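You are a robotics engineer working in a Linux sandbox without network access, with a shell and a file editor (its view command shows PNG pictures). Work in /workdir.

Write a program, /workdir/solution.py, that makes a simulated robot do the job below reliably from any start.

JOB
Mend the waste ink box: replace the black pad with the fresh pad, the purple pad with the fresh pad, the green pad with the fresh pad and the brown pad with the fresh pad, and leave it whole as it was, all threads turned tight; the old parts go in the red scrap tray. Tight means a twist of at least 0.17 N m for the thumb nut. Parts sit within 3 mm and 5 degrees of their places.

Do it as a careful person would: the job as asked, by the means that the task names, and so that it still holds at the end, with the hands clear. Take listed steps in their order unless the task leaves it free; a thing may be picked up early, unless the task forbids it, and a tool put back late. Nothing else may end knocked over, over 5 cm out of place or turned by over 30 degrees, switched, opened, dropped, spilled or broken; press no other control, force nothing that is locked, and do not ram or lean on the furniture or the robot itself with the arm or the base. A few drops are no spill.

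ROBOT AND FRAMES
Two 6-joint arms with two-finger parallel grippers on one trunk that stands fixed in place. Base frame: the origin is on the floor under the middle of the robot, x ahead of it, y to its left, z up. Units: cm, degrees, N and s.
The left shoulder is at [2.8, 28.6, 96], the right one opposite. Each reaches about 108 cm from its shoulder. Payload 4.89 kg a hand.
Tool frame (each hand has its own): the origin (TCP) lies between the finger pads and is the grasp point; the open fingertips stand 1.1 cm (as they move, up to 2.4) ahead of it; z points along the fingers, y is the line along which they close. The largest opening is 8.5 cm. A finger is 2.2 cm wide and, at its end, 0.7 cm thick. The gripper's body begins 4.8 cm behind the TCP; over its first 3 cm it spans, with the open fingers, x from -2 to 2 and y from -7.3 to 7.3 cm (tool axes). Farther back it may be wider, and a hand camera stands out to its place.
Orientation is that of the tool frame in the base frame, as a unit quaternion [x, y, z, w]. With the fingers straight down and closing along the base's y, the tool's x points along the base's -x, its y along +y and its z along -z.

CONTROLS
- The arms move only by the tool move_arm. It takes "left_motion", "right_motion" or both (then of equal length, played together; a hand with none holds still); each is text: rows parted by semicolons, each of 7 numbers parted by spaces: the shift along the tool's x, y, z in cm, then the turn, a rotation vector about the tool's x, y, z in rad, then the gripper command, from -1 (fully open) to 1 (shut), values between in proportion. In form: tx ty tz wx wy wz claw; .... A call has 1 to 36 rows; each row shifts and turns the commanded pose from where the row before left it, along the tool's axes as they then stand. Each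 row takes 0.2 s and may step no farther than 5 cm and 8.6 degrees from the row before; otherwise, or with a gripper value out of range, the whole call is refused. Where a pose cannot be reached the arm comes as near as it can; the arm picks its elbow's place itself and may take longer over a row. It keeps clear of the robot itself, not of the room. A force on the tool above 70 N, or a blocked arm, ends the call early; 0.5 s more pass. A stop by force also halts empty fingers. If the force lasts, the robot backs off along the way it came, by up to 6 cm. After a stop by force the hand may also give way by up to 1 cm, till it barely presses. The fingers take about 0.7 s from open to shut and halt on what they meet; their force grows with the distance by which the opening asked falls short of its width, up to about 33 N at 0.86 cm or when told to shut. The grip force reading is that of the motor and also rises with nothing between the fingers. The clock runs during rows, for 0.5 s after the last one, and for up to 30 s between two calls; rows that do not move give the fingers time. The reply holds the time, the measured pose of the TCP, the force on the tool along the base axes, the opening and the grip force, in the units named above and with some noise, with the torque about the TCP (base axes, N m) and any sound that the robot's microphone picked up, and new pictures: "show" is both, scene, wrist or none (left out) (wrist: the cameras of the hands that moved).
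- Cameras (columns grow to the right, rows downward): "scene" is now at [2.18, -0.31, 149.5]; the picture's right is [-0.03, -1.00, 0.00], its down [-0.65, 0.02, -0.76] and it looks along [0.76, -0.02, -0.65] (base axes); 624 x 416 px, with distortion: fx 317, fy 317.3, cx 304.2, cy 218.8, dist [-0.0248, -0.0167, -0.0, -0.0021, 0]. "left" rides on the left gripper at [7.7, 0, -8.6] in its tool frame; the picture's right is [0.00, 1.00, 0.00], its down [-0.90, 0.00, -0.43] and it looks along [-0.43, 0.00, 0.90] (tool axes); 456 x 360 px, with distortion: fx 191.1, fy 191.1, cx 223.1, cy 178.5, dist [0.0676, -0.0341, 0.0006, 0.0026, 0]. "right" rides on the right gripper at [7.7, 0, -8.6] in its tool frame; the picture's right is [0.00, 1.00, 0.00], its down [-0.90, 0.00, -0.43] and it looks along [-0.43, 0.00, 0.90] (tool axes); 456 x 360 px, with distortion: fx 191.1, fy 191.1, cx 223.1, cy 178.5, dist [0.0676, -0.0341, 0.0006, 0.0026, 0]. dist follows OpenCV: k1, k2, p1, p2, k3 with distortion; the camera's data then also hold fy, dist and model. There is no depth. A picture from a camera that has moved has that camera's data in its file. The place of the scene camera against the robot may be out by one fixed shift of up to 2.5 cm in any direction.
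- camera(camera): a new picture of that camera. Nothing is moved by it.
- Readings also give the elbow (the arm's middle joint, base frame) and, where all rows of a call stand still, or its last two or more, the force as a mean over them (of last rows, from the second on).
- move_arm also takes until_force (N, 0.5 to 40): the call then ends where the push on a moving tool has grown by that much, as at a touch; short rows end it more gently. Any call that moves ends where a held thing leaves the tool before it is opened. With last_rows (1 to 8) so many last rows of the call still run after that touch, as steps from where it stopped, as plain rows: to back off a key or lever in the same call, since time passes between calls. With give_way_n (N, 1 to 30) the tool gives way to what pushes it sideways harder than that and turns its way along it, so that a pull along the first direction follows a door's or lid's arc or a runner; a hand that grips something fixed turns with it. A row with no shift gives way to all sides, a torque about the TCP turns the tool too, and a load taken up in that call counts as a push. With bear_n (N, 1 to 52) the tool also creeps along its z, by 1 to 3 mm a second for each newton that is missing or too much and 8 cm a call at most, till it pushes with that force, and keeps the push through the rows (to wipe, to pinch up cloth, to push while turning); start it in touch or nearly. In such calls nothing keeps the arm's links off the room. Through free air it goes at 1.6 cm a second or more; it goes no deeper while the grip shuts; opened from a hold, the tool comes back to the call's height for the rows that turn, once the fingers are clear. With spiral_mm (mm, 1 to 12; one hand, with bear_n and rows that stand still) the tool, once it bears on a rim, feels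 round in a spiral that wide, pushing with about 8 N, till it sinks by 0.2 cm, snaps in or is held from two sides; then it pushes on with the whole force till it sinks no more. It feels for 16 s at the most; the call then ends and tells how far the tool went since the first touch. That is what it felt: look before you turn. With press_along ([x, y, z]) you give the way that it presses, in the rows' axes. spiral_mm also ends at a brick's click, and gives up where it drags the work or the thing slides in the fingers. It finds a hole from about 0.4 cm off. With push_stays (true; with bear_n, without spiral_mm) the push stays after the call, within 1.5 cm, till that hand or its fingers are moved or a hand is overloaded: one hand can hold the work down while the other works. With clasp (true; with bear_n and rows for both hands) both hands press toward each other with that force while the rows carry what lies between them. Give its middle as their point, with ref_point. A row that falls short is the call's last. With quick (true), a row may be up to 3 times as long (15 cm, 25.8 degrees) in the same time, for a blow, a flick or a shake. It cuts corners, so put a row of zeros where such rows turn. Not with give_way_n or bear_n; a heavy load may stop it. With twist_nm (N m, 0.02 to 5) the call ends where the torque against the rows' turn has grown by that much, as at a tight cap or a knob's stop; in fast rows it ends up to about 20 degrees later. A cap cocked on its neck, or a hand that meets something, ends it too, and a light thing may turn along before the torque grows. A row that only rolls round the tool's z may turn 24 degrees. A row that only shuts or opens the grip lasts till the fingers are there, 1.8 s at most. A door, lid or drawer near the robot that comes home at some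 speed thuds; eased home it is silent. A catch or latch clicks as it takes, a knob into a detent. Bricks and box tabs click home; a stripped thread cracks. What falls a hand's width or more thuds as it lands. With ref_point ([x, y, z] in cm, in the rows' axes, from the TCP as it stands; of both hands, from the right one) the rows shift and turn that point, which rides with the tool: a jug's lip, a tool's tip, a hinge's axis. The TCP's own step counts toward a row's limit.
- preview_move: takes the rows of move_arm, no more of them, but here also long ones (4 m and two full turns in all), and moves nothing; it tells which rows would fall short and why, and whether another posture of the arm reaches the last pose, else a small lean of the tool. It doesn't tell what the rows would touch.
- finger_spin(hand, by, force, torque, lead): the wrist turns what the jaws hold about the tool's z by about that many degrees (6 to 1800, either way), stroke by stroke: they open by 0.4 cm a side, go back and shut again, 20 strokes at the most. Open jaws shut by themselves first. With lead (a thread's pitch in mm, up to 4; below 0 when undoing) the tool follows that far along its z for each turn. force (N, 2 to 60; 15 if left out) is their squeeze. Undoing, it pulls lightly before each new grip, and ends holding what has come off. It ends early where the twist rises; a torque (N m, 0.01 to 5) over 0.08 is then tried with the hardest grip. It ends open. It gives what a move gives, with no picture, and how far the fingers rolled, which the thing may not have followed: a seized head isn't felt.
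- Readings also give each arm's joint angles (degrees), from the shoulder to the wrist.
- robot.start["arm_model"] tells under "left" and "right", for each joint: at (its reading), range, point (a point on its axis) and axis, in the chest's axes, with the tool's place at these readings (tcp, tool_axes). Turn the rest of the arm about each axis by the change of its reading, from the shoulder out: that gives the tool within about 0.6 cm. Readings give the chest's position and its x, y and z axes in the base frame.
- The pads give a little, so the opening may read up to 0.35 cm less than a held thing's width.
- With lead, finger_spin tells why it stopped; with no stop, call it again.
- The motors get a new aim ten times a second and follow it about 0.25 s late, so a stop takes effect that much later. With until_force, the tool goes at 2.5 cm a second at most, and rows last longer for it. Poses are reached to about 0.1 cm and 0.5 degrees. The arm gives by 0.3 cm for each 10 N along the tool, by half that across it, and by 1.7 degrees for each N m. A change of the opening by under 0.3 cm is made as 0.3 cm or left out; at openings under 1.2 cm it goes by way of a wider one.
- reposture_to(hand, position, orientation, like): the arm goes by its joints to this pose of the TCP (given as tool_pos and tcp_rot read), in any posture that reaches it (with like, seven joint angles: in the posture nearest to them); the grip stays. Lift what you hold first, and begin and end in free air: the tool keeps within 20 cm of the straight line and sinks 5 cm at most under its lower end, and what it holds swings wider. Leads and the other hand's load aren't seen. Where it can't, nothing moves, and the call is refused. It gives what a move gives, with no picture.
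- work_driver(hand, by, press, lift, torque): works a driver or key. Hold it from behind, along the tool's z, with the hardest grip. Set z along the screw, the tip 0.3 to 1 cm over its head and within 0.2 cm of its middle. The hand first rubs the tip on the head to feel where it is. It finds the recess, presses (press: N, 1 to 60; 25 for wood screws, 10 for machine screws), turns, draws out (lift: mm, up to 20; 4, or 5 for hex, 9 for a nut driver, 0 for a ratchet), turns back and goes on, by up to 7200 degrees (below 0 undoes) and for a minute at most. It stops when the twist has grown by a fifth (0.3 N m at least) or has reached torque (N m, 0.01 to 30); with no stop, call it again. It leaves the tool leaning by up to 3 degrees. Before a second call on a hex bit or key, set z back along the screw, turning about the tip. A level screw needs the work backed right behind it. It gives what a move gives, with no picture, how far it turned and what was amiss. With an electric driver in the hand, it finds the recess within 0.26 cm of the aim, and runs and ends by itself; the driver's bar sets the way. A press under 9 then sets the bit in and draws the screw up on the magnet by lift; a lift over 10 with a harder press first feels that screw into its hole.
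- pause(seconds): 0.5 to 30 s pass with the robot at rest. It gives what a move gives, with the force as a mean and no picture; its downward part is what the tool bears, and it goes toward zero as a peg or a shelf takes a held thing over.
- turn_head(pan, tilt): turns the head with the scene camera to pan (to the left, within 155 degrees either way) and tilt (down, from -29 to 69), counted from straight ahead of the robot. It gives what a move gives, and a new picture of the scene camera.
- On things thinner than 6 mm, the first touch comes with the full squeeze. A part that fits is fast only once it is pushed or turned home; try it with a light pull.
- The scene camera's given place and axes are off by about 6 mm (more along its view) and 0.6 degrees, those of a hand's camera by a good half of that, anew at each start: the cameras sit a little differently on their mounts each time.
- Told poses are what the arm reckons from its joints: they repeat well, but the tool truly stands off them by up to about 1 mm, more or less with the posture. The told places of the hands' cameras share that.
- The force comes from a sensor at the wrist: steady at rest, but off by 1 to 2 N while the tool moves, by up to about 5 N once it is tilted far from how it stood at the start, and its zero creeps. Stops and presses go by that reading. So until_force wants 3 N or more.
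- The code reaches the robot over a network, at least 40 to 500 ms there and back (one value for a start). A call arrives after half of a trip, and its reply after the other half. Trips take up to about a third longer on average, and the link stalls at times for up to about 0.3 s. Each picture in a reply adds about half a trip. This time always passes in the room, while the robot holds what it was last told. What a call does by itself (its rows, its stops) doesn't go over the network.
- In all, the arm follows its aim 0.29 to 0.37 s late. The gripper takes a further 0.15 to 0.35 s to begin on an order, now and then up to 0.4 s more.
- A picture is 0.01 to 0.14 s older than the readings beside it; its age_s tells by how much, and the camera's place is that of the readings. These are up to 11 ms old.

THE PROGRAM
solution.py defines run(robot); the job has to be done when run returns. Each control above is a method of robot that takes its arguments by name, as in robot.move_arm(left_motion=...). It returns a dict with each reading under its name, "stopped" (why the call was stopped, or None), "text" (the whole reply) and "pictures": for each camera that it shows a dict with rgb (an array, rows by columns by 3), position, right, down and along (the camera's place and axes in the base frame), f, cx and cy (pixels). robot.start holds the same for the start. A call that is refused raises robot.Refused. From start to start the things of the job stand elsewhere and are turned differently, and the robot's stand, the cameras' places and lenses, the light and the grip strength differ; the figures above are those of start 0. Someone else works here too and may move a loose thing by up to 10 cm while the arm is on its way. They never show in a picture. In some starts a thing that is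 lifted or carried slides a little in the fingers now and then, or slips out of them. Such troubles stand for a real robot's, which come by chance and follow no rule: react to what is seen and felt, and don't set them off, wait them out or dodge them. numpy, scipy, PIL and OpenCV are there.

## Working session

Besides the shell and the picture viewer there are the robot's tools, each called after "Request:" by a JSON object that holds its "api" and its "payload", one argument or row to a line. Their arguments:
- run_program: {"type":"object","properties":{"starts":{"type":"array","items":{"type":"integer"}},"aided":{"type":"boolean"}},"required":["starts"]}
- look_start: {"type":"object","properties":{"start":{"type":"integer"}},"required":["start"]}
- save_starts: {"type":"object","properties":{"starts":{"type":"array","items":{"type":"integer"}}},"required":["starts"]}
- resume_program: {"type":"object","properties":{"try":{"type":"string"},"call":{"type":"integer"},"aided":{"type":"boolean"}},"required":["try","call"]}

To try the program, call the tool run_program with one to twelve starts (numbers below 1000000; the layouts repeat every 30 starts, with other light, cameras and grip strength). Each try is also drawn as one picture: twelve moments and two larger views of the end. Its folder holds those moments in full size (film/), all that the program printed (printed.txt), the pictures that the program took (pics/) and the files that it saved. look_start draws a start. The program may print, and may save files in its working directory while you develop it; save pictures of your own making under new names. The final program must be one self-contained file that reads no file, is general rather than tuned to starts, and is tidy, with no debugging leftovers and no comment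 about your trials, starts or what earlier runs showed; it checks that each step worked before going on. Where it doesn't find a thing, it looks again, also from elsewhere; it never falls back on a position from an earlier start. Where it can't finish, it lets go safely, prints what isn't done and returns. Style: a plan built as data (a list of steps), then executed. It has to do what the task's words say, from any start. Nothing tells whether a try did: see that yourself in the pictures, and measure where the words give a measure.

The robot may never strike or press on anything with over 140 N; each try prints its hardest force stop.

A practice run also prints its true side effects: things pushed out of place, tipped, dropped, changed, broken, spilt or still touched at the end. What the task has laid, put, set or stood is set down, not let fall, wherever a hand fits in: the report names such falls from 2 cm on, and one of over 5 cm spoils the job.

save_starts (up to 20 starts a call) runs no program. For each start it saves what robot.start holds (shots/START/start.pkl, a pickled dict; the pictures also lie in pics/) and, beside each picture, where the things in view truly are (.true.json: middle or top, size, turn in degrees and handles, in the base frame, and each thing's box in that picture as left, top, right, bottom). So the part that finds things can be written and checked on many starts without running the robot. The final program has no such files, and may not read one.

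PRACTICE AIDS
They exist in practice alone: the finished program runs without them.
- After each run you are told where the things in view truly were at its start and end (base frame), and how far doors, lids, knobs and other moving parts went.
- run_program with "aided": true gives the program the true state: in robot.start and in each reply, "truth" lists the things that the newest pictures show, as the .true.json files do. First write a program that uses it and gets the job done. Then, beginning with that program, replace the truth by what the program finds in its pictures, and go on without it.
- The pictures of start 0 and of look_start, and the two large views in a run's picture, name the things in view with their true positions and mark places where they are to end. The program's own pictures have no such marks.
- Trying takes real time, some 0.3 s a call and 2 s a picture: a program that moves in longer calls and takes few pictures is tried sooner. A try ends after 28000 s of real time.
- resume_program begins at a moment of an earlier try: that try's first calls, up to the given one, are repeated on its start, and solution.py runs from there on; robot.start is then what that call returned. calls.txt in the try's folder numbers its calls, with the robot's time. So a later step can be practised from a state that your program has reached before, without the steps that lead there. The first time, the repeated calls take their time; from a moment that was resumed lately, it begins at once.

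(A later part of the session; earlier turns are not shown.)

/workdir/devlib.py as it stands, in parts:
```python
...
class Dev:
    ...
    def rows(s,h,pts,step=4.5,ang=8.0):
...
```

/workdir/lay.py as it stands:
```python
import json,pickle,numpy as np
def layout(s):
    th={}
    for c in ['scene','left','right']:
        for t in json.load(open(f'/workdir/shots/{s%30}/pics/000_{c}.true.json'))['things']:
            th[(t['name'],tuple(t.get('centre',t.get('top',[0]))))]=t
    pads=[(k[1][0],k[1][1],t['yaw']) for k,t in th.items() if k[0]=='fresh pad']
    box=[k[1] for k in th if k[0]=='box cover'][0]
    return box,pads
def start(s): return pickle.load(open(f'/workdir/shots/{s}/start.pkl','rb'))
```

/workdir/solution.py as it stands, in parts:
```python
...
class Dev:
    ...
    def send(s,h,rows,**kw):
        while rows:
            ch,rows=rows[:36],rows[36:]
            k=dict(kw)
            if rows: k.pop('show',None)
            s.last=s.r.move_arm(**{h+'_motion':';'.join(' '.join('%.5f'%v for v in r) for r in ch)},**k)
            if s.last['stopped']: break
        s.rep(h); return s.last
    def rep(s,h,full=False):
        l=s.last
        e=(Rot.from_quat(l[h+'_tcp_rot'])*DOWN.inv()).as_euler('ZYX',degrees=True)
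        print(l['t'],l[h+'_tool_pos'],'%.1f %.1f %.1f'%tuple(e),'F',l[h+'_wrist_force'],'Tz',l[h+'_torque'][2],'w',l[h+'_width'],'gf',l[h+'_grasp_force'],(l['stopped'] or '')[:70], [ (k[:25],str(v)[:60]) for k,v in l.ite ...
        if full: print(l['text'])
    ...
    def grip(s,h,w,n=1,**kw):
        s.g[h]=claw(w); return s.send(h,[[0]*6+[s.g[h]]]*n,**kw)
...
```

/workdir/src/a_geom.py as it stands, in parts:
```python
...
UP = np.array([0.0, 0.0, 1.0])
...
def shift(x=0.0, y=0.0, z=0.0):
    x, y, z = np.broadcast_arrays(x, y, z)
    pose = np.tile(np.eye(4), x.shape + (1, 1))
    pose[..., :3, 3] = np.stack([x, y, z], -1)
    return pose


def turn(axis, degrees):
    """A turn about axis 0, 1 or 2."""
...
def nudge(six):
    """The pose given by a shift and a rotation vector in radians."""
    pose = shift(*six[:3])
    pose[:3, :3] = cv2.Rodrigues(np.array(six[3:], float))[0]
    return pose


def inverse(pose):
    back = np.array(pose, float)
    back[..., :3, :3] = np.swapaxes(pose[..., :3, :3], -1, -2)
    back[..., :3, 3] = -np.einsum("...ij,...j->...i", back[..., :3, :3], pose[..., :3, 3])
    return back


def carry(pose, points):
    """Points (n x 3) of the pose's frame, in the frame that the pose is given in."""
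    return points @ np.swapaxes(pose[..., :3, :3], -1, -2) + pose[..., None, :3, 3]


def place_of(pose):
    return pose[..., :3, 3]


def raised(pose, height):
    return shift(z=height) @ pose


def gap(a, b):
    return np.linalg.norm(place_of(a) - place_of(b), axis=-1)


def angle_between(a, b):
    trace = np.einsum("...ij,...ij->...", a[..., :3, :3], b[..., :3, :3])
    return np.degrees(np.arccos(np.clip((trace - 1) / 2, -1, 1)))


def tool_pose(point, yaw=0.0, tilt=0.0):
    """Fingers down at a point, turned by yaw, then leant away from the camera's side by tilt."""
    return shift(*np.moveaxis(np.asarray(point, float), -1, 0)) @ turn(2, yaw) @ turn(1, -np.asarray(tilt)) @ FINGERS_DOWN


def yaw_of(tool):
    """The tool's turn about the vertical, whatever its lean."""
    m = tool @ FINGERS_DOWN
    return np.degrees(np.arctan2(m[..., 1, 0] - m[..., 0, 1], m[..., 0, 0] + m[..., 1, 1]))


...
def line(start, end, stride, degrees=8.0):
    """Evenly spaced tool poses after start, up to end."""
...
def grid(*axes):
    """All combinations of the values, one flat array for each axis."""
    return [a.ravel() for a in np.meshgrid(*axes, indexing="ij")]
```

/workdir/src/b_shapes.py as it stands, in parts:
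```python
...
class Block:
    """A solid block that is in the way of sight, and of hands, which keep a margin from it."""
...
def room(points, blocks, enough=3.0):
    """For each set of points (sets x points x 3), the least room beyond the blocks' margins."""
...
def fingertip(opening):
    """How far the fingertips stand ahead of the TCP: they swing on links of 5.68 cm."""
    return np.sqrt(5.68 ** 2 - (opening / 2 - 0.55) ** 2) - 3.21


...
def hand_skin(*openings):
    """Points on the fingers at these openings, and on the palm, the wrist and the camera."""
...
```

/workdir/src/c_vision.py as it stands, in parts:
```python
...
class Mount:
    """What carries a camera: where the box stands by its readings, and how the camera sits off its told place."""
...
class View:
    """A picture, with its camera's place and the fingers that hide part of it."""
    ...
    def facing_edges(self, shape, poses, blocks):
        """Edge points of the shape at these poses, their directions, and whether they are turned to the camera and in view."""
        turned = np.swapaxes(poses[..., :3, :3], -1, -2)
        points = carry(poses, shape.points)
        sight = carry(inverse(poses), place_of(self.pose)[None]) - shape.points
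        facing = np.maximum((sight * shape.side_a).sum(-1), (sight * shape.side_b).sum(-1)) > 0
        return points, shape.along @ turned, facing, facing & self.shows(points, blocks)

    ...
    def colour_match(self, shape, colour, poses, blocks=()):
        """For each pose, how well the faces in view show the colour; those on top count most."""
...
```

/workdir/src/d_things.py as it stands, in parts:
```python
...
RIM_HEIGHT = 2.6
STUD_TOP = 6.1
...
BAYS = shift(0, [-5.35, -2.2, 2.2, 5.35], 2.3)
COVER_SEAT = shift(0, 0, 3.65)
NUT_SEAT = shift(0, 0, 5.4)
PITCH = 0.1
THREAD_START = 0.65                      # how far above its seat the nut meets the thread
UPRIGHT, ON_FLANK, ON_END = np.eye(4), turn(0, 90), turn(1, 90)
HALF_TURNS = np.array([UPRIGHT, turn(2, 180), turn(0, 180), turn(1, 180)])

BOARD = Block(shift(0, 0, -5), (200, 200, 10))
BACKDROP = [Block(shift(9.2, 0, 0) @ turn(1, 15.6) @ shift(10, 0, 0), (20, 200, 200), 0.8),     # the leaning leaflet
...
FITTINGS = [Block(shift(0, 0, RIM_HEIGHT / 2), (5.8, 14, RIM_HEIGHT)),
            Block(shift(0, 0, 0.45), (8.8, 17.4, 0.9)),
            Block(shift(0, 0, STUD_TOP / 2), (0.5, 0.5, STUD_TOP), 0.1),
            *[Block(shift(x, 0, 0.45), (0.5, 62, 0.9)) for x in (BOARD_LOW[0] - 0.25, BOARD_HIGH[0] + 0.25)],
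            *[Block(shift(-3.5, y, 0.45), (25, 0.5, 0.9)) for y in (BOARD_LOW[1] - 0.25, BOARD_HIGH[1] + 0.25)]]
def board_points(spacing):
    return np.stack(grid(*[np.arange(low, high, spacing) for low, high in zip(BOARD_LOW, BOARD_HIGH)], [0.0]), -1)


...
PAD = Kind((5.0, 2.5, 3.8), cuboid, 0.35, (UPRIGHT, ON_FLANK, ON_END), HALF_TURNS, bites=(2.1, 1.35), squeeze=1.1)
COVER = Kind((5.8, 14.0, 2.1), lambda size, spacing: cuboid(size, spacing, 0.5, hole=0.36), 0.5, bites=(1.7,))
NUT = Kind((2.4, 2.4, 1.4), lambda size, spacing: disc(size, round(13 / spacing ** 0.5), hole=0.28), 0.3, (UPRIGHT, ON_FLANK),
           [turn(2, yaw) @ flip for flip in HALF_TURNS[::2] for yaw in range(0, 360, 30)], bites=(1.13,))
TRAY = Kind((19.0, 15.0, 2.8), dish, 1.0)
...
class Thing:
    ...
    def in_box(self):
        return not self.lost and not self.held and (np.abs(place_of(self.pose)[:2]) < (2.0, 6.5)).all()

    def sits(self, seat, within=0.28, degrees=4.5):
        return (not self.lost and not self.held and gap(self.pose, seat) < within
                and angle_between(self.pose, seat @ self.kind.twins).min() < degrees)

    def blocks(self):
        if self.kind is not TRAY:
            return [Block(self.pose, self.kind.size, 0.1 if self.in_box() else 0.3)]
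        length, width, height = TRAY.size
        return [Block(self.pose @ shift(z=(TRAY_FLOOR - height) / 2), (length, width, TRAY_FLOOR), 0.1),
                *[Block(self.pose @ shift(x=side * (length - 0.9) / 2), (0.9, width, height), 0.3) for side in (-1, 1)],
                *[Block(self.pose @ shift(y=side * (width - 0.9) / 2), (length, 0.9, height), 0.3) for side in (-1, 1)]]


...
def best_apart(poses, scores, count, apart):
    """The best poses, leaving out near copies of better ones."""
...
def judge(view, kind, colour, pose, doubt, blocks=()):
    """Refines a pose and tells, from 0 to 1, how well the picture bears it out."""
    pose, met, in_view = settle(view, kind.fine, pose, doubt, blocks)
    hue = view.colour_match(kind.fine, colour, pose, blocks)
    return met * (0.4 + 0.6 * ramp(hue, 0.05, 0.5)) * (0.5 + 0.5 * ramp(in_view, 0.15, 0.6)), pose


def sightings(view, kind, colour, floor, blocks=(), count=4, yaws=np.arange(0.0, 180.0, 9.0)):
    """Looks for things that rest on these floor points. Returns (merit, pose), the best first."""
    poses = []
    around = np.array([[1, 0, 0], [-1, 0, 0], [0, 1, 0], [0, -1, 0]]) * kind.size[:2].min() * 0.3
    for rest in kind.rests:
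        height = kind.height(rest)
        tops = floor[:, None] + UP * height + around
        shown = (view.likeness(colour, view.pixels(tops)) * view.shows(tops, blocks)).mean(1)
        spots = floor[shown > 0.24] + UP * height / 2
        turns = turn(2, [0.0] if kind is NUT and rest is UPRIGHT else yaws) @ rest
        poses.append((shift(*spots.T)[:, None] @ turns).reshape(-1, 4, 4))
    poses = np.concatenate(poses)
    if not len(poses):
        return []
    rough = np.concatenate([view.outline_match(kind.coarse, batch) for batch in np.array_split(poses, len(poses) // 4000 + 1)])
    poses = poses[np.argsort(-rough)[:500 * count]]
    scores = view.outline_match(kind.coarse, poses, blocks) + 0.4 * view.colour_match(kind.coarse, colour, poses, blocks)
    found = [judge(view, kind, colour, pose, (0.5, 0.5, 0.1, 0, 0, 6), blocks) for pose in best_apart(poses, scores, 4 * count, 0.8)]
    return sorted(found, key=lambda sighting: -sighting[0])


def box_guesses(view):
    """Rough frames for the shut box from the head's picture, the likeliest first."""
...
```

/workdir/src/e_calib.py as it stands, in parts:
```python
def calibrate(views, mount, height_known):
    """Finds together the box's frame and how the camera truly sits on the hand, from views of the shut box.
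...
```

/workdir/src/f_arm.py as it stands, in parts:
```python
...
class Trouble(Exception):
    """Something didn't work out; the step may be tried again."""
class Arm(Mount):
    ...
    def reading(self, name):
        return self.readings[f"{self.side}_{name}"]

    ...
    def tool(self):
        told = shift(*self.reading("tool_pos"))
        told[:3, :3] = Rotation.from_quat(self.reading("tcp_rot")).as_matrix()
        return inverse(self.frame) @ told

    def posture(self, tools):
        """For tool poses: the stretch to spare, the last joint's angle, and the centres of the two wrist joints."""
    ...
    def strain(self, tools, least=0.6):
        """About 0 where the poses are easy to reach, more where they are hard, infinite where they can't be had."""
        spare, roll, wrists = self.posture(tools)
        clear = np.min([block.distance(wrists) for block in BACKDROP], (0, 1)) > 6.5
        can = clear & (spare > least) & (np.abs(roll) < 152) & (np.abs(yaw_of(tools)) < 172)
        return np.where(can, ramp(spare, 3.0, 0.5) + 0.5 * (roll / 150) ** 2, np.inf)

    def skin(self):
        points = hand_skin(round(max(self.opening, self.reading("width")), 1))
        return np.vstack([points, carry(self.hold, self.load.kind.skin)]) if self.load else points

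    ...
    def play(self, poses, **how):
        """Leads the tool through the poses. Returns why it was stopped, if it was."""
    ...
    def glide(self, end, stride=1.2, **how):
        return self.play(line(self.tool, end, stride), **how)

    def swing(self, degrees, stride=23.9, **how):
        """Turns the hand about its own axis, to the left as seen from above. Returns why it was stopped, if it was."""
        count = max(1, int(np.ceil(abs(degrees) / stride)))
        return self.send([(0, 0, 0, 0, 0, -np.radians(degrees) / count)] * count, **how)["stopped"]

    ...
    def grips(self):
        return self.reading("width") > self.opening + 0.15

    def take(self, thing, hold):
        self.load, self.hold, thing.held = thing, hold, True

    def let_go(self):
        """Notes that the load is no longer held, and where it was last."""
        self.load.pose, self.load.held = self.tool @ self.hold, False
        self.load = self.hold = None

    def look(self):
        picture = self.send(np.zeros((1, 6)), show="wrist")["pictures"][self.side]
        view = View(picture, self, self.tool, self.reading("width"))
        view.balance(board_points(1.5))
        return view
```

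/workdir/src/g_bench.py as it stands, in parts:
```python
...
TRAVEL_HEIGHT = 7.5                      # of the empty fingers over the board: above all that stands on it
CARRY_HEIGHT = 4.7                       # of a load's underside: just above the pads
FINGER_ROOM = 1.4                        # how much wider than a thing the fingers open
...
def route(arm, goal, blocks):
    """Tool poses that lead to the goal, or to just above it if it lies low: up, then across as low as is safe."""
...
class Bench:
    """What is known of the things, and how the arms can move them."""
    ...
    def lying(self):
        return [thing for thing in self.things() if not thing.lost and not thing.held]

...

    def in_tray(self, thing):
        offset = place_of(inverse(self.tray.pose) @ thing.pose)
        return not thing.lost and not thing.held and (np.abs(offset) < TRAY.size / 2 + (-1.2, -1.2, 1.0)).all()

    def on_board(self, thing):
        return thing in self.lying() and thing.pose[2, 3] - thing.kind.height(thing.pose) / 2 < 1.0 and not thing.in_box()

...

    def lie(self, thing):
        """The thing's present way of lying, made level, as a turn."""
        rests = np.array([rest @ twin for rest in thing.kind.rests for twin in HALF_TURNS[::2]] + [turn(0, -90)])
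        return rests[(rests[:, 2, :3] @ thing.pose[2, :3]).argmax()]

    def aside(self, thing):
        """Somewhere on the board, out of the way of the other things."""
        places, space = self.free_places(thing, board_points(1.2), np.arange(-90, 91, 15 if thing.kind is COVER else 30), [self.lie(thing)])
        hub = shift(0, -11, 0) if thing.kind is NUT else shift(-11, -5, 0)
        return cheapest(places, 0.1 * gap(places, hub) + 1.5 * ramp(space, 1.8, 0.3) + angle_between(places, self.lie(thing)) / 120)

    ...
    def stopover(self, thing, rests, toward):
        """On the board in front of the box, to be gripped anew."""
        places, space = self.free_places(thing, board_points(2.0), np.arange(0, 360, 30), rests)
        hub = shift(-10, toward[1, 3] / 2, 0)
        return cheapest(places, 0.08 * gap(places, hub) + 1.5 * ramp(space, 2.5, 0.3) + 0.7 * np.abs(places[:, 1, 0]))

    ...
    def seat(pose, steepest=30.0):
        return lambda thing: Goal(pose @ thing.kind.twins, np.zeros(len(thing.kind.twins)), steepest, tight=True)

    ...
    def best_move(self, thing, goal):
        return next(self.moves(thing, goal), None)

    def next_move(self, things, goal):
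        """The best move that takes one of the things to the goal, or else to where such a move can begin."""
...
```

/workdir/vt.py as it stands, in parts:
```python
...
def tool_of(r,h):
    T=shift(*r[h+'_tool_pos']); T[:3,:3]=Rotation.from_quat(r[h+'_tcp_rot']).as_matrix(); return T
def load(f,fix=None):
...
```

```bash
cd /workdir && python3 - <<'EOF'
p='src/g_bench.py'; s=open(p).read()
i=s.index("    def lie(self, thing):"); j=s.index("    def aside(self")
s=s[:i]+s[j:]
s=s.replace("self.lie(thing)","thing.lie()")
open(p,'w').write(s)
p='src/d_things.py'; s=open(p).read()
s=s.replace('''    def blocks(self):
        if self.kind''','''    def lie(self):
        """The turn that has the same side up as the thing."""
        return LIES[(LIES[:, 2, :3] @ self.pose[2, :3]).argmax()]

    def blocks(self):
        if self.kind''')
s=s.replace('''HALF_TURNS = np.array([UPRIGHT, turn(2, 180), turn(0, 180), turn(1, 180)])
''','''HALF_TURNS = np.array([UPRIGHT, turn(2, 180), turn(0, 180), turn(1, 180)])
LIES = np.concatenate([turn(0, [0, 90, 180, 270]), turn(1, [90, 270])])
''')
s=s.replace("count=4, yaws=np.arange(0.0, 180.0, 9.0)):","count=4, yaws=np.arange(0.0, 180.0, 9.0), height_doubt=0.1):")
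s=s.replace("    found = [judge(view, kind, colour, pose, (0.5, 0.5, 0.1, 0, 0, 6), blocks) for pose in best_apart(poses, scores, 4 * count, 0.8)]",
"    found = [judge(view, kind, colour, pose, (0.5, 0.5, height_doubt, 0, 0, 6), blocks)\n             for pose in best_apart(poses, scores, 4 * count, 0.8)]")
open(p,'w').write(s)
EOF
cat > src/h_job.py <<'EOF'


# ------------------------------------------------------------------- the job

FOUND, STILL_THERE = 0.5, 0.35           # merits that a new sighting needs, and a look at a known place
TOUCH = 3.5                              # N
NUT_GRIP = 2.0                           # height of the TCP over the nut's middle while it is turned
STROKE = 280.0
TIGHT, AIMED_TWIST = 0.17, 0.28          # N m
PARKING = {"left": (50.0, 42.0, 105.0), "right": (50.0, -42.0, 105.0)}
HEAD_TURNS = [(0, 42), (-25, 42), (25, 42), (0, 30)]
LOOKOUTS = [(5, 0), (20, 0), (-19, 0), (0, 50), (16, -50), (-14, 50)]     # along the board, and the hand's yaw


class Job:
    def __init__(self, robot):
        self.robot = robot
        readings = dict(robot.start)
        self.arms = [Arm(robot, side, readings) for side in PARKING]
        self.bench = Bench(self.arms)
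        self.located, self.gauged, self.tight = False, [], False

    # Getting about.

    def park(self, arm):
        if arm.parked:
            return
        pose = inverse(arm.frame) @ tool_pose(PARKING[arm.side])
        arm.play(route(arm, pose, self.bench.blocks()) if self.located else line(arm.tool, pose, 4.4))
        if gap(arm.tool, pose) > 3.0:
            raise Trouble(f"the {arm.side} arm didn't get clear")
        arm.parked = True

    def go(self, arm, goal):
        """Brings the tool to the goal, or over it if it lies low, with the other arm out of the way."""
        for other in self.arms:
            if other is not arm:
                self.park(other)
        arm.parked = False
        path = route(arm, goal, self.bench.blocks())
        if arm.play(path) or gap(arm.tool, path[-1]) > 0.8:
            raise Trouble(f"the {arm.side} hand was held up on its way")

    def lower(self, arm, end, slow=0.0, beyond=0.0):
        """Lowers the tool to a pose, the last part slowly, till it touches. Returns how far above the pose it is."""
        arm.glide(raised(end, arm.tool[2, 3] - end[2, 3]))
        brake = raised(end, min(slow, arm.tool[2, 3] - end[2, 3]))
        arm.play(np.concatenate([line(arm.tool, brake, 0.5), line(brake, raised(end, -beyond), 0.17)]), until_force=TOUCH)
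        return arm.tool[2, 3] - end[2, 3]

    def rise(self, arm):
        """Straight up, till the hand and its load are above the things on the board."""
        low = carry(arm.tool, arm.skin())[:, 2].min()
        height = CARRY_HEIGHT if arm.load else TRAVEL_HEIGHT
        if low < height - 0.3:
            arm.glide(raised(arm.tool, height - low), 0.8)

    def viewpoint(self, arm, target, distance, yaw=0.0, leans=np.arange(0.0, 41.0, 4.0)):
        """A tool pose that points at the target, leaning no more than the arm needs; None if there is none."""
        way = target - carry(inverse(arm.frame), arm.shoulder[None])[0]
        heading = np.degrees(np.arctan2(way[1], way[0]))
        poses = tool_pose(target, heading, leans) @ turn(2, heading - yaw) @ shift(z=-distance)
        fit = np.isfinite(arm.strain(poses, least=1.5)) & (room(carry(poses, hand_skin(WIDEST)), self.bench.blocks()) > 1.0)
        return poses[fit.argmax()] if fit.any() else None

    def look_at(self, target, distance, yaw=0.0, arms=None):
        """A picture of the target, by the hand that is at work if it can take it."""
        for steepest, arm in itertools.product((25.0, 41.0), arms or sorted(self.gauged, key=lambda arm: arm.parked)):
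            pose = self.viewpoint(arm, np.array(target, float), distance, yaw, np.arange(8.0 * (distance > 15), steepest, 4.0))
            if pose is not None:
                self.go(arm, pose)
                arm.opening = WIDEST
                return arm.look()
        raise Trouble("no hand can look there")

    # Keeping track of the things.

    def review(self, view, target=None):
        """Checks the loose things that the picture should show, and seeks lost ones. Tells whether any has moved."""
        moved = False
        for thing in self.bench.lying():
            blocks = self.bench.blocks(thing)
            if thing is target or (not thing.in_box() and well_seen(view, thing, blocks)):
                merit, pose = judge(view, thing.kind, thing.colour, thing.pose, (0.3, 0.3, 0.05, 0, 0, 4 * (thing.kind is not NUT)), blocks)
                strayed = gap(pose, thing.pose) > 0.6
                thing.lost = merit < STILL_THERE
                if not thing.lost and (thing is target or strayed):
                    thing.pose, moved = pose, moved or strayed
        return self.seek(view) or moved

    def seek(self, view):
        """Looks for the lost things in a picture. Tells whether one has turned up in a new place."""
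        moved = False
        lost = [thing for thing in self.bench.things() if thing.lost]
        for colour in dict.fromkeys(thing.colour for thing in lost):
            wanted = [thing for thing in lost if thing.colour == colour]
            kind, blocks = wanted[0].kind, self.bench.blocks()
            floor = self.bench.surface(0.5 if kind is TRAY else 0.3)
            for merit, pose in sightings(view, kind, colour, floor[in_range(view, floor)], blocks, len(wanted)):
                others = [block for other in self.bench.lying() if other.colour == colour for block in other.blocks()]
                if wanted and merit > FOUND and room(carry(pose, kind.skin * 0.5)[None], others)[0] > -0.3:
                    thing = min(wanted, key=lambda it: np.inf if it.pose is None else gap(it.pose, pose))
                    wanted.remove(thing)
                    if thing.pose is not None:
                        pose = pose @ HALF_TURNS[angle_between(pose @ HALF_TURNS[:2], thing.pose).argmin()]
                    moved = moved or thing.pose is None or gap(pose, thing.pose) > 0.6
                    thing.pose, thing.lost = pose, False
        return moved

    def survey(self):
        """Looks over the board, from one place after another, till nothing is lost."""
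        for along, yaw in LOOKOUTS:
            if self.all_found():
                return
            self.review(self.look_at((-2.0, along, 0.0), 21.5, yaw))

    def all_found(self):
        return not any(thing.lost for thing in self.bench.things())

    def regauge_load(self, arm, view):
        """Checks in a picture how the load sits in the fingers. Tells whether it has slid."""
        return False

    # Picking up and putting down.

    def bring(self, things, goal):
        """Takes one of the things to the goal, by way of the board if one grip won't do. Returns that thing."""
        for _ in range(6):
            self.survey()
            present = [thing for thing in things if not thing.lost]
            if not present or self.bench.tray.lost:
                raise Trouble(f"the {self.bench.tray.name if present else things[0].name} is nowhere to be seen")
            move = self.bench.next_move(present, goal)
            if self.pick(move):
                self.put(move)
                things = [move.thing]
                if move.goal is goal:
                    return move.thing
        raise Trouble(f"the {things[0].name} can't be brought to its place")

    def pick(self, move):
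        """Grips the thing and lifts it. Tells False, with nothing touched, if things are no longer where they were."""
        arm, thing = move.arm, move.thing
        self.go(arm, thing.pose @ inverse(move.hold))
        arm.opening = move.width + FINGER_ROOM
        if self.review(arm.look(), thing) or thing.lost:
            return False
        if self.lower(arm, thing.pose @ inverse(move.hold)) > 0.3:
            self.rise(arm)
            thing.lost = not thing.in_box()
            raise Trouble(f"the fingers met something over the {thing.name}")
        along = inverse(arm.tool @ move.hold) @ thing.pose
        arm.grip(move.width - thing.kind.squeeze)
        if not arm.grips() or arm.reading("width") > move.width + 0.3:
            arm.grip(move.width + FINGER_ROOM)
            self.rise(arm)
            thing.lost = not thing.in_box()
            raise Trouble(f"the fingers didn't shut on the {thing.name} as they should")
        slip = move.hold[:3, :3] @ place_of(along) * (1, 0, 1)
        arm.take(thing, shift(*slip) @ move.hold)
        self.rise(arm)
        return True

    def put(self, move):
        """Carries the load to the move's place, sets it down and looks at it."""
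        arm, thing = move.arm, move.thing
        for _ in range(4):
            self.go(arm, move.place @ inverse(arm.hold))
            view = arm.look()
            slid = self.regauge_load(arm, view)
            if not self.review(view) and not slid:
                break
            move = self.bench.best_move(thing, move.goal)
            if move is None:
                raise Trouble(f"the {thing.name} can't be set down as it is held")
        end, tight = move.place @ inverse(arm.hold), move.goal(thing).tight
        left = self.lower(arm, end, slow=2.6 if tight else 0.8, beyond=0.5)
        if tight and left > 0.5:
            down = -arm.tool[2, :3]
            arm.send(np.zeros((2, 6)), bear_n=6, spiral_mm=4, press_along=[round(float(value), 4) for value in down])
            left = arm.tool[2, 3] - end[2, 3]
        if left > 0.9:
            self.rise(arm)
            raise Trouble(f"the {thing.name} doesn't go down into its place")
        arm.let_go()
        thing.pose = move.place
        arm.grip(move.width + FINGER_ROOM)
        self.rise(arm)
        self.review(arm.look(), thing)

    def free_hands(self):
        """Sets down on the board whatever a hand still holds."""
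        for arm in self.arms:
            if arm.load:
                thing = arm.load
                move = self.bench.best_move(thing, lambda it: self.bench.stopover(it, [it.lie()], arm.tool))
                if move is None:
                    raise Trouble(f"there is no room to set the {thing.name} down")
                self.put(move)

    # The steps. Each has a check that tells whether it is done.

    def find_box(self):
        """Finds the box roughly with the head's camera, then better from a hand."""
        for arm in self.arms:
            self.park(arm)
        for head in [None, *HEAD_TURNS]:
            reply = self.robot.turn_head(pan=head[0], tilt=head[1]) if head else self.robot.camera(camera="scene")
            for frame in box_guesses(View(reply["pictures"]["scene"], Mount())):
                for arm in self.arms:
                    arm.frame = frame
                self.arms.sort(key=lambda arm: -arm.posture(tool_pose((0, 0, 10)))[0])
                view = self.look_at((-2.0, 0.0, 0.0), 21.5, arms=self.arms[:1])
                floor = np.stack(grid(np.arange(-8, 6, 0.35), np.arange(-7, 7, 0.35), [RIM_HEIGHT]), -1)
                for merit, pose in sightings(view, COVER, "blue", floor, (), 1, np.arange(-30.0, 31.0, 5.0), height_doubt=0.7)[:1]:
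                    if merit > FOUND:
                        for arm in self.arms:
                            arm.frame = frame @ shift(z=COVER_SEAT[2, 3] - pose[2, 3]) @ pose @ inverse(COVER_SEAT)
                        self.located = True
                        return
                self.park(self.arms[0])

    def box_found(self):
        return self.located

    def feel_nut(self, arm, doubt):
        """Touches the top of the nut with the fingertips; returns how far it lies above its seat."""
        opening = 1.2
        end = tool_pose((0, 0, STUD_TOP + fingertip(opening)))
        self.go(arm, raised(end, doubt + 0.5))
        arm.grip(opening)
        left = self.lower(arm, end, slow=doubt, beyond=doubt)
        self.rise(arm)
        if left < 0.2 - doubt:
            raise Trouble("the top of the nut can't be felt")
        return left

    def gauge(self, rank):
        """Measures the box's frame for one hand, and that hand's camera, from several sides; the first hand also feels its height."""
        arm = self.arms[rank]
        arm.frame, arm.fix = self.arms[0].frame, np.eye(4)
        views = [self.look_at((-2.0, 0.0, 0.0), 21.5, arms=[arm])]
        views += [self.look_at((0.0, 0.0, RIM_HEIGHT), 9.0, yaw, [arm]) for yaw in (-80.0, 0.0, 80.0)]
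        met = calibrate(views, arm, height_known=rank > 0)
        if rank == 0 and met > FOUND:
            arm.frame = arm.frame @ shift(z=self.feel_nut(arm, 1.5))
            met = calibrate(views, arm, height_known=True)
        if met < FOUND:
            self.located = rank > 0
            raise Trouble("the box doesn't look as it should")
        self.gauged.append(arm)

    def is_gauged(self, rank):
        return self.arms[rank] in self.gauged

    def grip_nut(self, arm, rise, yaw, opening):
        """Opens the fingers round the nut on its stud, swings the hand to the yaw, and grips."""
        pose = tool_pose(place_of(NUT_SEAT) + UP * (rise + NUT_GRIP), yaw)
        if gap(arm.tool, pose) > 1.0:
            self.go(arm, pose)
            arm.grip(NUT.size[0] + FINGER_ROOM)
            if self.lower(arm, pose) > 0.3:
                self.rise(arm)
                raise Trouble("the fingers don't go down round the nut")
        else:
            arm.grip(NUT.size[0] + 1.1)
            arm.swing(yaw - yaw_of(arm.tool))
            arm.glide(pose)
        arm.grip(opening)
        if not arm.grips():
            arm.grip(NUT.size[0] + FINGER_ROOM)
            self.rise(arm)
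            self.bench.nut.lost = True
            raise Trouble("the nut isn't between the fingers")

    def stroke_middle(self, arm):
        """The yaw at which the wrist is in the middle of its range, over the stud."""
        return -arm.posture(tool_pose((0, 0, 8)))[1]

    def nut_is_fast(self, arm):
        """Pulls lightly at the gripped nut."""
        return bool(arm.glide(raised(arm.tool, 0.6), 0.1, until_force=5.0))

    def take_nut_off(self):
        arm, nut = self.arms[0], self.bench.nut
        if nut.lost or not nut.sits(NUT_SEAT, within=1.0, degrees=181):
            self.bring([nut], self.bench.aside)
            return
        for count in range(14):
            rise = min(count * PITCH * STROKE / 360, THREAD_START)
            self.grip_nut(arm, rise, self.stroke_middle(arm) - STROKE / 2, 1.6 if count == 0 else 1.95)
            arm.swing(STROKE)
            if not self.nut_is_fast(arm):
                break
        else:
            raise Trouble("the nut doesn't come off")
        arm.grip(NUT.size[0] - NUT.squeeze)
        arm.take(nut, inverse(tool_pose(UP * NUT_GRIP)))
        arm.glide(raised(arm.tool, 1.0), 0.5)
        move = self.bench.best_move(nut, self.bench.aside)
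        if move is None:
            raise Trouble("there is no room for the nut")
        self.put(move)

    def nut_off(self):
        return self.bench.on_board(self.bench.nut)

    def take_cover_off(self):
        self.bring([self.bench.cover], self.bench.aside)

    def cover_off(self):
        return self.bench.on_board(self.bench.cover)

    def tell_pads_apart(self):
        """Finds the bay of each old pad by its colour."""
        for yaw, distance in ((0.0, 10.0), (40.0, 13.0), (-40.0, 13.0)):
            view = self.look_at((0.0, 0.0, RIM_HEIGHT), distance, yaw)
            blocks = self.bench.blocks() + [Block(bay, PAD.size) for bay in BAYS]
            match = np.array([view.colour_match(PAD.fine, colour, BAYS, blocks) for colour in OLD_COLOURS])
            order = max(itertools.permutations(range(len(BAYS))), key=lambda bays: match[range(len(bays)), bays].sum())
            if np.sort(match[range(len(order)), order])[1] > 0.3:
                for colour, bay in zip(OLD_COLOURS, order):
                    self.bench.bays[colour] = BAYS[bay]
                    self.bench.old[colour] = Thing(f"{colour} pad", PAD, colour, BAYS[bay], lost=False)
                return

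    def pads_told_apart(self):
        return bool(self.bench.old)

    def scrap_pad(self, colour):
        self.bring([self.bench.old[colour]], self.bench.scrap)

    def pad_scrapped(self, colour):
        return self.bench.in_tray(self.bench.old[colour])

    def fit_pad(self, colour):
        spare = [pad for pad in self.bench.fresh if not any(pad.sits(bay) for bay in BAYS)]
        self.bring([pad for pad in spare if pad.in_box()] or spare, self.bench.seat(self.bench.bays[colour]))

    def pad_fitted(self, colour):
        return any(pad.sits(self.bench.bays[colour]) for pad in self.bench.fresh)

    def put_cover_on(self):
        self.bring([self.bench.cover], self.bench.seat(COVER_SEAT))

    def cover_on(self):
        return self.bench.cover.sits(COVER_SEAT)

    def screw_nut_on(self):
        arm, nut = self.arms[0], self.bench.nut
        if not nut.sits(NUT_SEAT, within=1.0, degrees=181):
            self.bring([nut], self.bench.seat(raised(NUT_SEAT, THREAD_START), steepest=2.0))
        middle = self.stroke_middle(arm)
        for count in range(16):
            rise = max(THREAD_START - count * PITCH * STROKE / 360, 0.0)
            self.grip_nut(arm, rise, middle + STROKE / 2, 1.95)
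            arm.glide(raised(arm.tool, -0.1))
            if arm.swing(-STROKE, 14.0, twist_nm=0.08):
                break
        else:
            raise Trouble("the nut doesn't run down its thread")
        self.grip_nut(arm, 0.0, middle + 40.0, 1.4)
        stopped = arm.swing(-80.0, 2.5, twist_nm=AIMED_TWIST)
        twist = arm.reading("torque")[2]
        arm.grip(NUT.size[0] + FINGER_ROOM)
        self.rise(arm)
        nut.pose = NUT_SEAT
        self.tight = bool(stopped) and self.feel_nut(arm, 0.8) < 0.2

    def nut_tight(self):
        return self.tight

    def clear_hands(self):
        for arm in self.arms:
            self.park(arm)

    def hands_clear(self):
        return all(arm.parked and not arm.load for arm in self.arms)

    def carry_out(self, step):
        """Works at a step till its check holds. Tells whether it does."""
        for _ in range(ATTEMPTS):
            if step.check(self, *step.about):
                return True
            try:
                self.free_hands()
                step.action(self, *step.about)
            except (Trouble, self.robot.Refused) as trouble:
                print(f"While trying to {step.aim}: {trouble}")
        return step.check(self, *step.about)

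    def give_up(self):
        """Leaves the hands empty and out of the way, as far as that can be done."""
        for action in (self.free_hands, self.clear_hands):
            try:
                action()
            except (Trouble, self.robot.Refused) as trouble:
                print(f"While giving up: {trouble}")


def in_range(view, points):
    """Whether the camera is near enough to the points, and high enough over them, to tell what lies there."""
    sight = place_of(view.pose) - points
    distance = np.linalg.norm(sight, axis=-1)
    return (distance < 45.0) & (sight[..., 2] > 0.55 * distance)


def well_seen(view, thing, blocks):
    _, _, facing, seen = view.facing_edges(thing.kind.coarse, thing.pose, blocks)
    return in_range(view, place_of(thing.pose)) and seen.sum() > 0.6 * facing.sum()
EOF
cat > src/i_plan.py <<'EOF'


# ------------------------------------------------------------------ the plan

OLD_COLOURS = ["black", "purple", "green", "brown"]
ATTEMPTS = 5

Step = namedtuple("Step", "aim action check about", defaults=((),))

PLAN = [
    Step("find the box", Job.find_box, Job.box_found),
    Step("measure the box from the nearer hand", Job.gauge, Job.is_gauged, (0,)),
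    Step("measure the box from the other hand", Job.gauge, Job.is_gauged, (1,)),
    Step("find the tray and the fresh pads", Job.survey, Job.all_found),
    Step("take the thumb nut off", Job.take_nut_off, Job.nut_off),
    Step("take the cover off", Job.take_cover_off, Job.cover_off),
    Step("tell the old pads apart", Job.tell_pads_apart, Job.pads_told_apart),
    *[step for colour in OLD_COLOURS for step in (
        Step(f"put the {colour} pad in the scrap tray", Job.scrap_pad, Job.pad_scrapped, (colour,)),
        Step(f"fit a fresh pad in place of the {colour} one", Job.fit_pad, Job.pad_fitted, (colour,)))],
    Step("put the cover on", Job.put_cover_on, Job.cover_on),
    Step("screw the thumb nut on tight", Job.screw_nut_on, Job.nut_tight),
    Step("take the hands clear", Job.clear_hands, Job.hands_clear),
]


def run(robot):
    job = Job(robot)
    for index, step in enumerate(PLAN):
        if not job.carry_out(step):
            job.give_up()
            print("Not done: " + "; ".join(step.aim for step in PLAN[index:-1]) + ".")
            return
    print("The box is mended.")
EOF
python3 - <<'EOF'
p='/workdir/src/g_bench.py'; s=open(p).read()
s=s.replace('''    def in_tray(self, thing):''','''    def surface(self, spacing):
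        """Points where a thing could come to rest: on the board, in the tray, or on the box and the other things."""
        points = board_points(spacing)
        solids = [block for thing in self.lying() for block in thing.blocks()[:1]]
        for block in sorted(FITTINGS[:1] + solids, key=lambda block: block.high[2]):
            points[block.distance(points * (1, 1, 0) + UP * (block.low[2] + block.high[2]) / 2) < 0, 2] = block.high[2]
        return points

    def in_tray(self, thing):''')
open(p,'w').write(s)
EOF
cat > build.py <<'EOF'
import glob,sys
src=''.join(open(f).read() for f in sorted(glob.glob('/workdir/src/[a-i]_*.py')))
open('/workdir/clean.py','w').write(src)
extra=''.join('\n\n'+open(f).read() for f in sys.argv[1:])
open('/workdir/solution.py','w').write(src+extra)
EOF
python3 build.py && python3 -c "import clean" && wc -l clean.py
```

```text
1367 clean.py
```

```bash
cd /workdir && cat > mock.py <<'EOF'
# kinematic dry run of the planner: no physics, no pictures
import sys,time
from clean import *
import clean
from lay import *
class Fake:
    class Refused(Exception): pass
    def __init__(s,st):
        s.start=dict(st); s.rows=0; s.calls=0
        s.T={}
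        for h in ('left','right'):
            T=shift(*st[h+'_tool_pos']); T[:3,:3]=Rotation.from_quat(st[h+'_tcp_rot']).as_matrix(); s.T[h]=T
    def move_arm(s,left_motion=None,right_motion=None,**kw):
        h='left' if left_motion else 'right'; rows=[list(map(float,r.split())) for r in (left_motion or right_motion).split(';')]
        assert len(rows)<=36
        for r in rows:
            assert np.linalg.norm(r[:3])<=5 and (np.linalg.norm(r[3:6])<=np.radians(8.6) or (not any(r[:5]) and abs(r[5])<=np.radians(24))),r
            s.T[h]=s.T[h]@nudge(r[:6])
        s.rows+=len(rows); s.calls+=1
        return {h+'_tool_pos':place_of(s.T[h]).copy(),h+'_tcp_rot':Rotation.from_matrix(s.T[h][:3,:3]).as_quat(),h+'_width':(1-rows[-1][6])*4.25+0.3,'stopped':'twist' if 'twist_nm' in kw else None}
Arm.look=lambda s: s.send(np.zeros((1,6))) and None
class Dry(Job):
    def review(s,view,target=None): return False
    def regauge_load(s,arm,view): return False
    def lower(s,arm,end,slow=0,beyond=0): return Job.lower(s,arm,end,slow,0)
    def nut_is_fast(s,arm): arm.glide(raised(arm.tool,1.2)); return False
    def put(s,move):
        Job.put(s,move)
        end=move.place@inverse(move.hold)
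        s.log.append('%s%s%s(%.0f,%.0f)%.0f'%(move.arm.side[0].upper(),'*' if 'next_move' in move.goal.__qualname__ else ':',move.thing.colour[:3],*place_of(move.place)[:2],np.degrees(np.arccos(-end[2,2]))))
def dry(n,rng=None,verbose=False):
    b,pads=layout(n); rb=Fake(start(n)); j=Dry(rb); j.log=[]
    for a in j.arms: j.park(a); a.frame=shift(b[0],b[1],74.6)
    j.arms.sort(key=lambda arm: -arm.posture(tool_pose((0, 0, 10)))[0]); j.located=True
    for a in j.arms:
        j.look_at((-2.0, 0.0, 0.0), 21.5, arms=[a]); [j.look_at((0.0, 0.0, RIM_HEIGHT), 9.0, yaw, [a]) for yaw in (-80.0, 0.0, 80.0)]; j.gauged.append(a)
    for along,yaw in LOOKOUTS: j.look_at((-2.0, along, 0.0), 21.5, yaw)
    rb.rows=rb.calls=0
    B=j.bench
    B.tray.pose,B.tray.lost=shift(-3.5,-21,1.4),False
    for t,(x,y,w) in zip(B.fresh,pads): t.pose,t.lost=shift(x-b[0],y-b[1],1.9)@turn(2,w+90),False
    order=[3,2,1,0]
    if rng is not None:
        order=rng.permutation(4)
        for t in rng.choice(B.fresh,2):
            for _ in range(100):
                rest=PAD.rests[rng.choice([0,0,1,2])]
                p=shift(*(place_of(t.pose)[:2]+rng.uniform(-8,8,2)),PAD.height(rest)/2)@turn(2,rng.uniform(0,360))@rest
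                if (place_of(p)[:2]>BOARD_LOW+1).all() and (place_of(p)[:2]<BOARD_HIGH-1).all() and room(carry(p,PAD.skin)[None],B.blocks(t)[1:])[0]>0.5: t.pose=p; break
    def tell(s):
        for c,i in zip(OLD_COLOURS,order): B.bays[c]=BAYS[i]; B.old[c]=Thing(c+' pad',PAD,c,BAYS[i],lost=False)
    t0=time.time()
    for step in PLAN[4:]:
        act=tell if step.action is Job.tell_pads_apart else step.action
        try: act(j,*step.about)
        except Trouble as e: j.log.append('FAIL %s: %s'%(step.aim,e)); break
        if not step.check(j,*step.about) and 'screw' not in step.aim: j.log.append('CHECK '+step.aim); break
    print(n,np.round(b[:2]).astype(int),'%.0fs cpu %.0fs sim'%(time.time()-t0,rb.rows*.2+rb.calls*.8),' '.join(j.log),flush=True)
    return j
if __name__=='__main__':
    for n in eval(sys.argv[1]): dry(n,np.random.default_rng(int(sys.argv[2])*100+n) if len(sys.argv)>2 else None)
EOF
python3 mock.py "range(30)"
```

```text
0 [87 -3] 0s cpu 4s sim FAIL take the thumb nut off: there is no free way for the hand
1 [ 82 -13] 0s cpu 4s sim FAIL take the thumb nut off: there is no free way for the hand
2 [87  2] 0s cpu 18s sim FAIL take the thumb nut off: there is no free way for the hand
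3 [82 -8] 0s cpu 4s sim FAIL take the thumb nut off: there is no free way for the hand
4 [ 77 -13] 0s cpu 4s sim FAIL take the thumb nut off: there is no free way for the hand
5 [87 -3] 0s cpu 4s sim FAIL take the thumb nut off: there is no free way for the hand
6 [87 -3] 0s cpu 4s sim FAIL take the thumb nut off: there is no free way for the hand
7 [77  2] 0s cpu 18s sim FAIL take the thumb nut off: there is no free way for the hand
8 [82 -3] 0s cpu 4s sim FAIL take the thumb nut off: there is no free way for the hand
9 [87  2] 0s cpu 18s sim FAIL take the thumb nut off: there is no free way for the hand
10 [87 -8] 0s cpu 4s sim FAIL take the thumb nut off: there is no free way for the hand
11 [82 -3] 0s cpu 4s sim FAIL take the thumb nut off: there is no free way for the hand
12 [77  7] 0s cpu 18s sim FAIL take the thumb nut off: there is no free way for the hand
13 [87 -8] 0s cpu 4s sim FAIL take the thumb nut off: there is no free way for the hand
14 [77  7] 0s cpu 18s sim FAIL take the thumb nut off: there is no free way for the hand
15 [82 -8] 0s cpu 4s sim FAIL take the thumb nut off: there is no free way for the hand
16 [ 87 -13] 0s cpu 0s sim FAIL take the thumb nut off: there is no free way for the hand
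17 [82  2] 0s cpu 18s sim FAIL take the thumb nut off: there is no free way for the hand
18 [77  7] 0s cpu 18s sim FAIL take the thumb nut off: there is no free way for the hand
19 [82  2] 0s cpu 18s sim FAIL take the thumb nut off: there is no free way for the hand
20 [82  2] 0s cpu 18s sim FAIL take the thumb nut off: there is no free way for the hand
21 [77 -8] 0s cpu 4s sim FAIL take the thumb nut off: there is no free way for the hand
22 [82  2] 0s cpu 18s sim FAIL take the thumb nut off: there is no free way for the hand
23 [87  2] 0s cpu 18s sim FAIL take the thumb nut off: there is no free way for the hand
24 [87 -8] 0s cpu 4s sim FAIL take the thumb nut off: there is no free way for the hand
25 [87 -3] 0s cpu 4s sim FAIL take the thumb nut off: there is no free way for the hand
26 [77 -8] 0s cpu 4s sim FAIL take the thumb nut off: there is no free way for the hand
27 [87  2] 0s cpu 18s sim FAIL take the thumb nut off: there is no free way for the hand
28 [87  2] 0s cpu 18s sim FAIL take the thumb nut off: there is no free way for the hand
29 [82  2] 0s cpu 18s sim FAIL take the thumb nut off: there is no free way for the hand
```

```bash
cd /workdir && python3 -c "
from mock import *
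j=dry(0); a=j.arms[0]
for y in (0,30,-125,150): print(y,a.posture(tool_pose((0,0,8),y))[:2], a.strain(tool_pose((0,0,10),y)))
"
```

```text
0 [87 -3] 0s cpu 4s sim FAIL take the thumb nut off: there is no free way for the hand
0 (np.float64(2.342541367937713), np.float64(17.202675661606012)) 0.38837717154167245
30 (np.float64(2.342541367937713), np.float64(-12.797324338393985)) 0.3854402706595311
-125 (np.float64(2.342541367937713), np.float64(142.20267566160604)) 0.8311698141061504
150 (np.float64(2.342541367937713), np.float64(-132.79732433839402)) 0.7736926671309658
```

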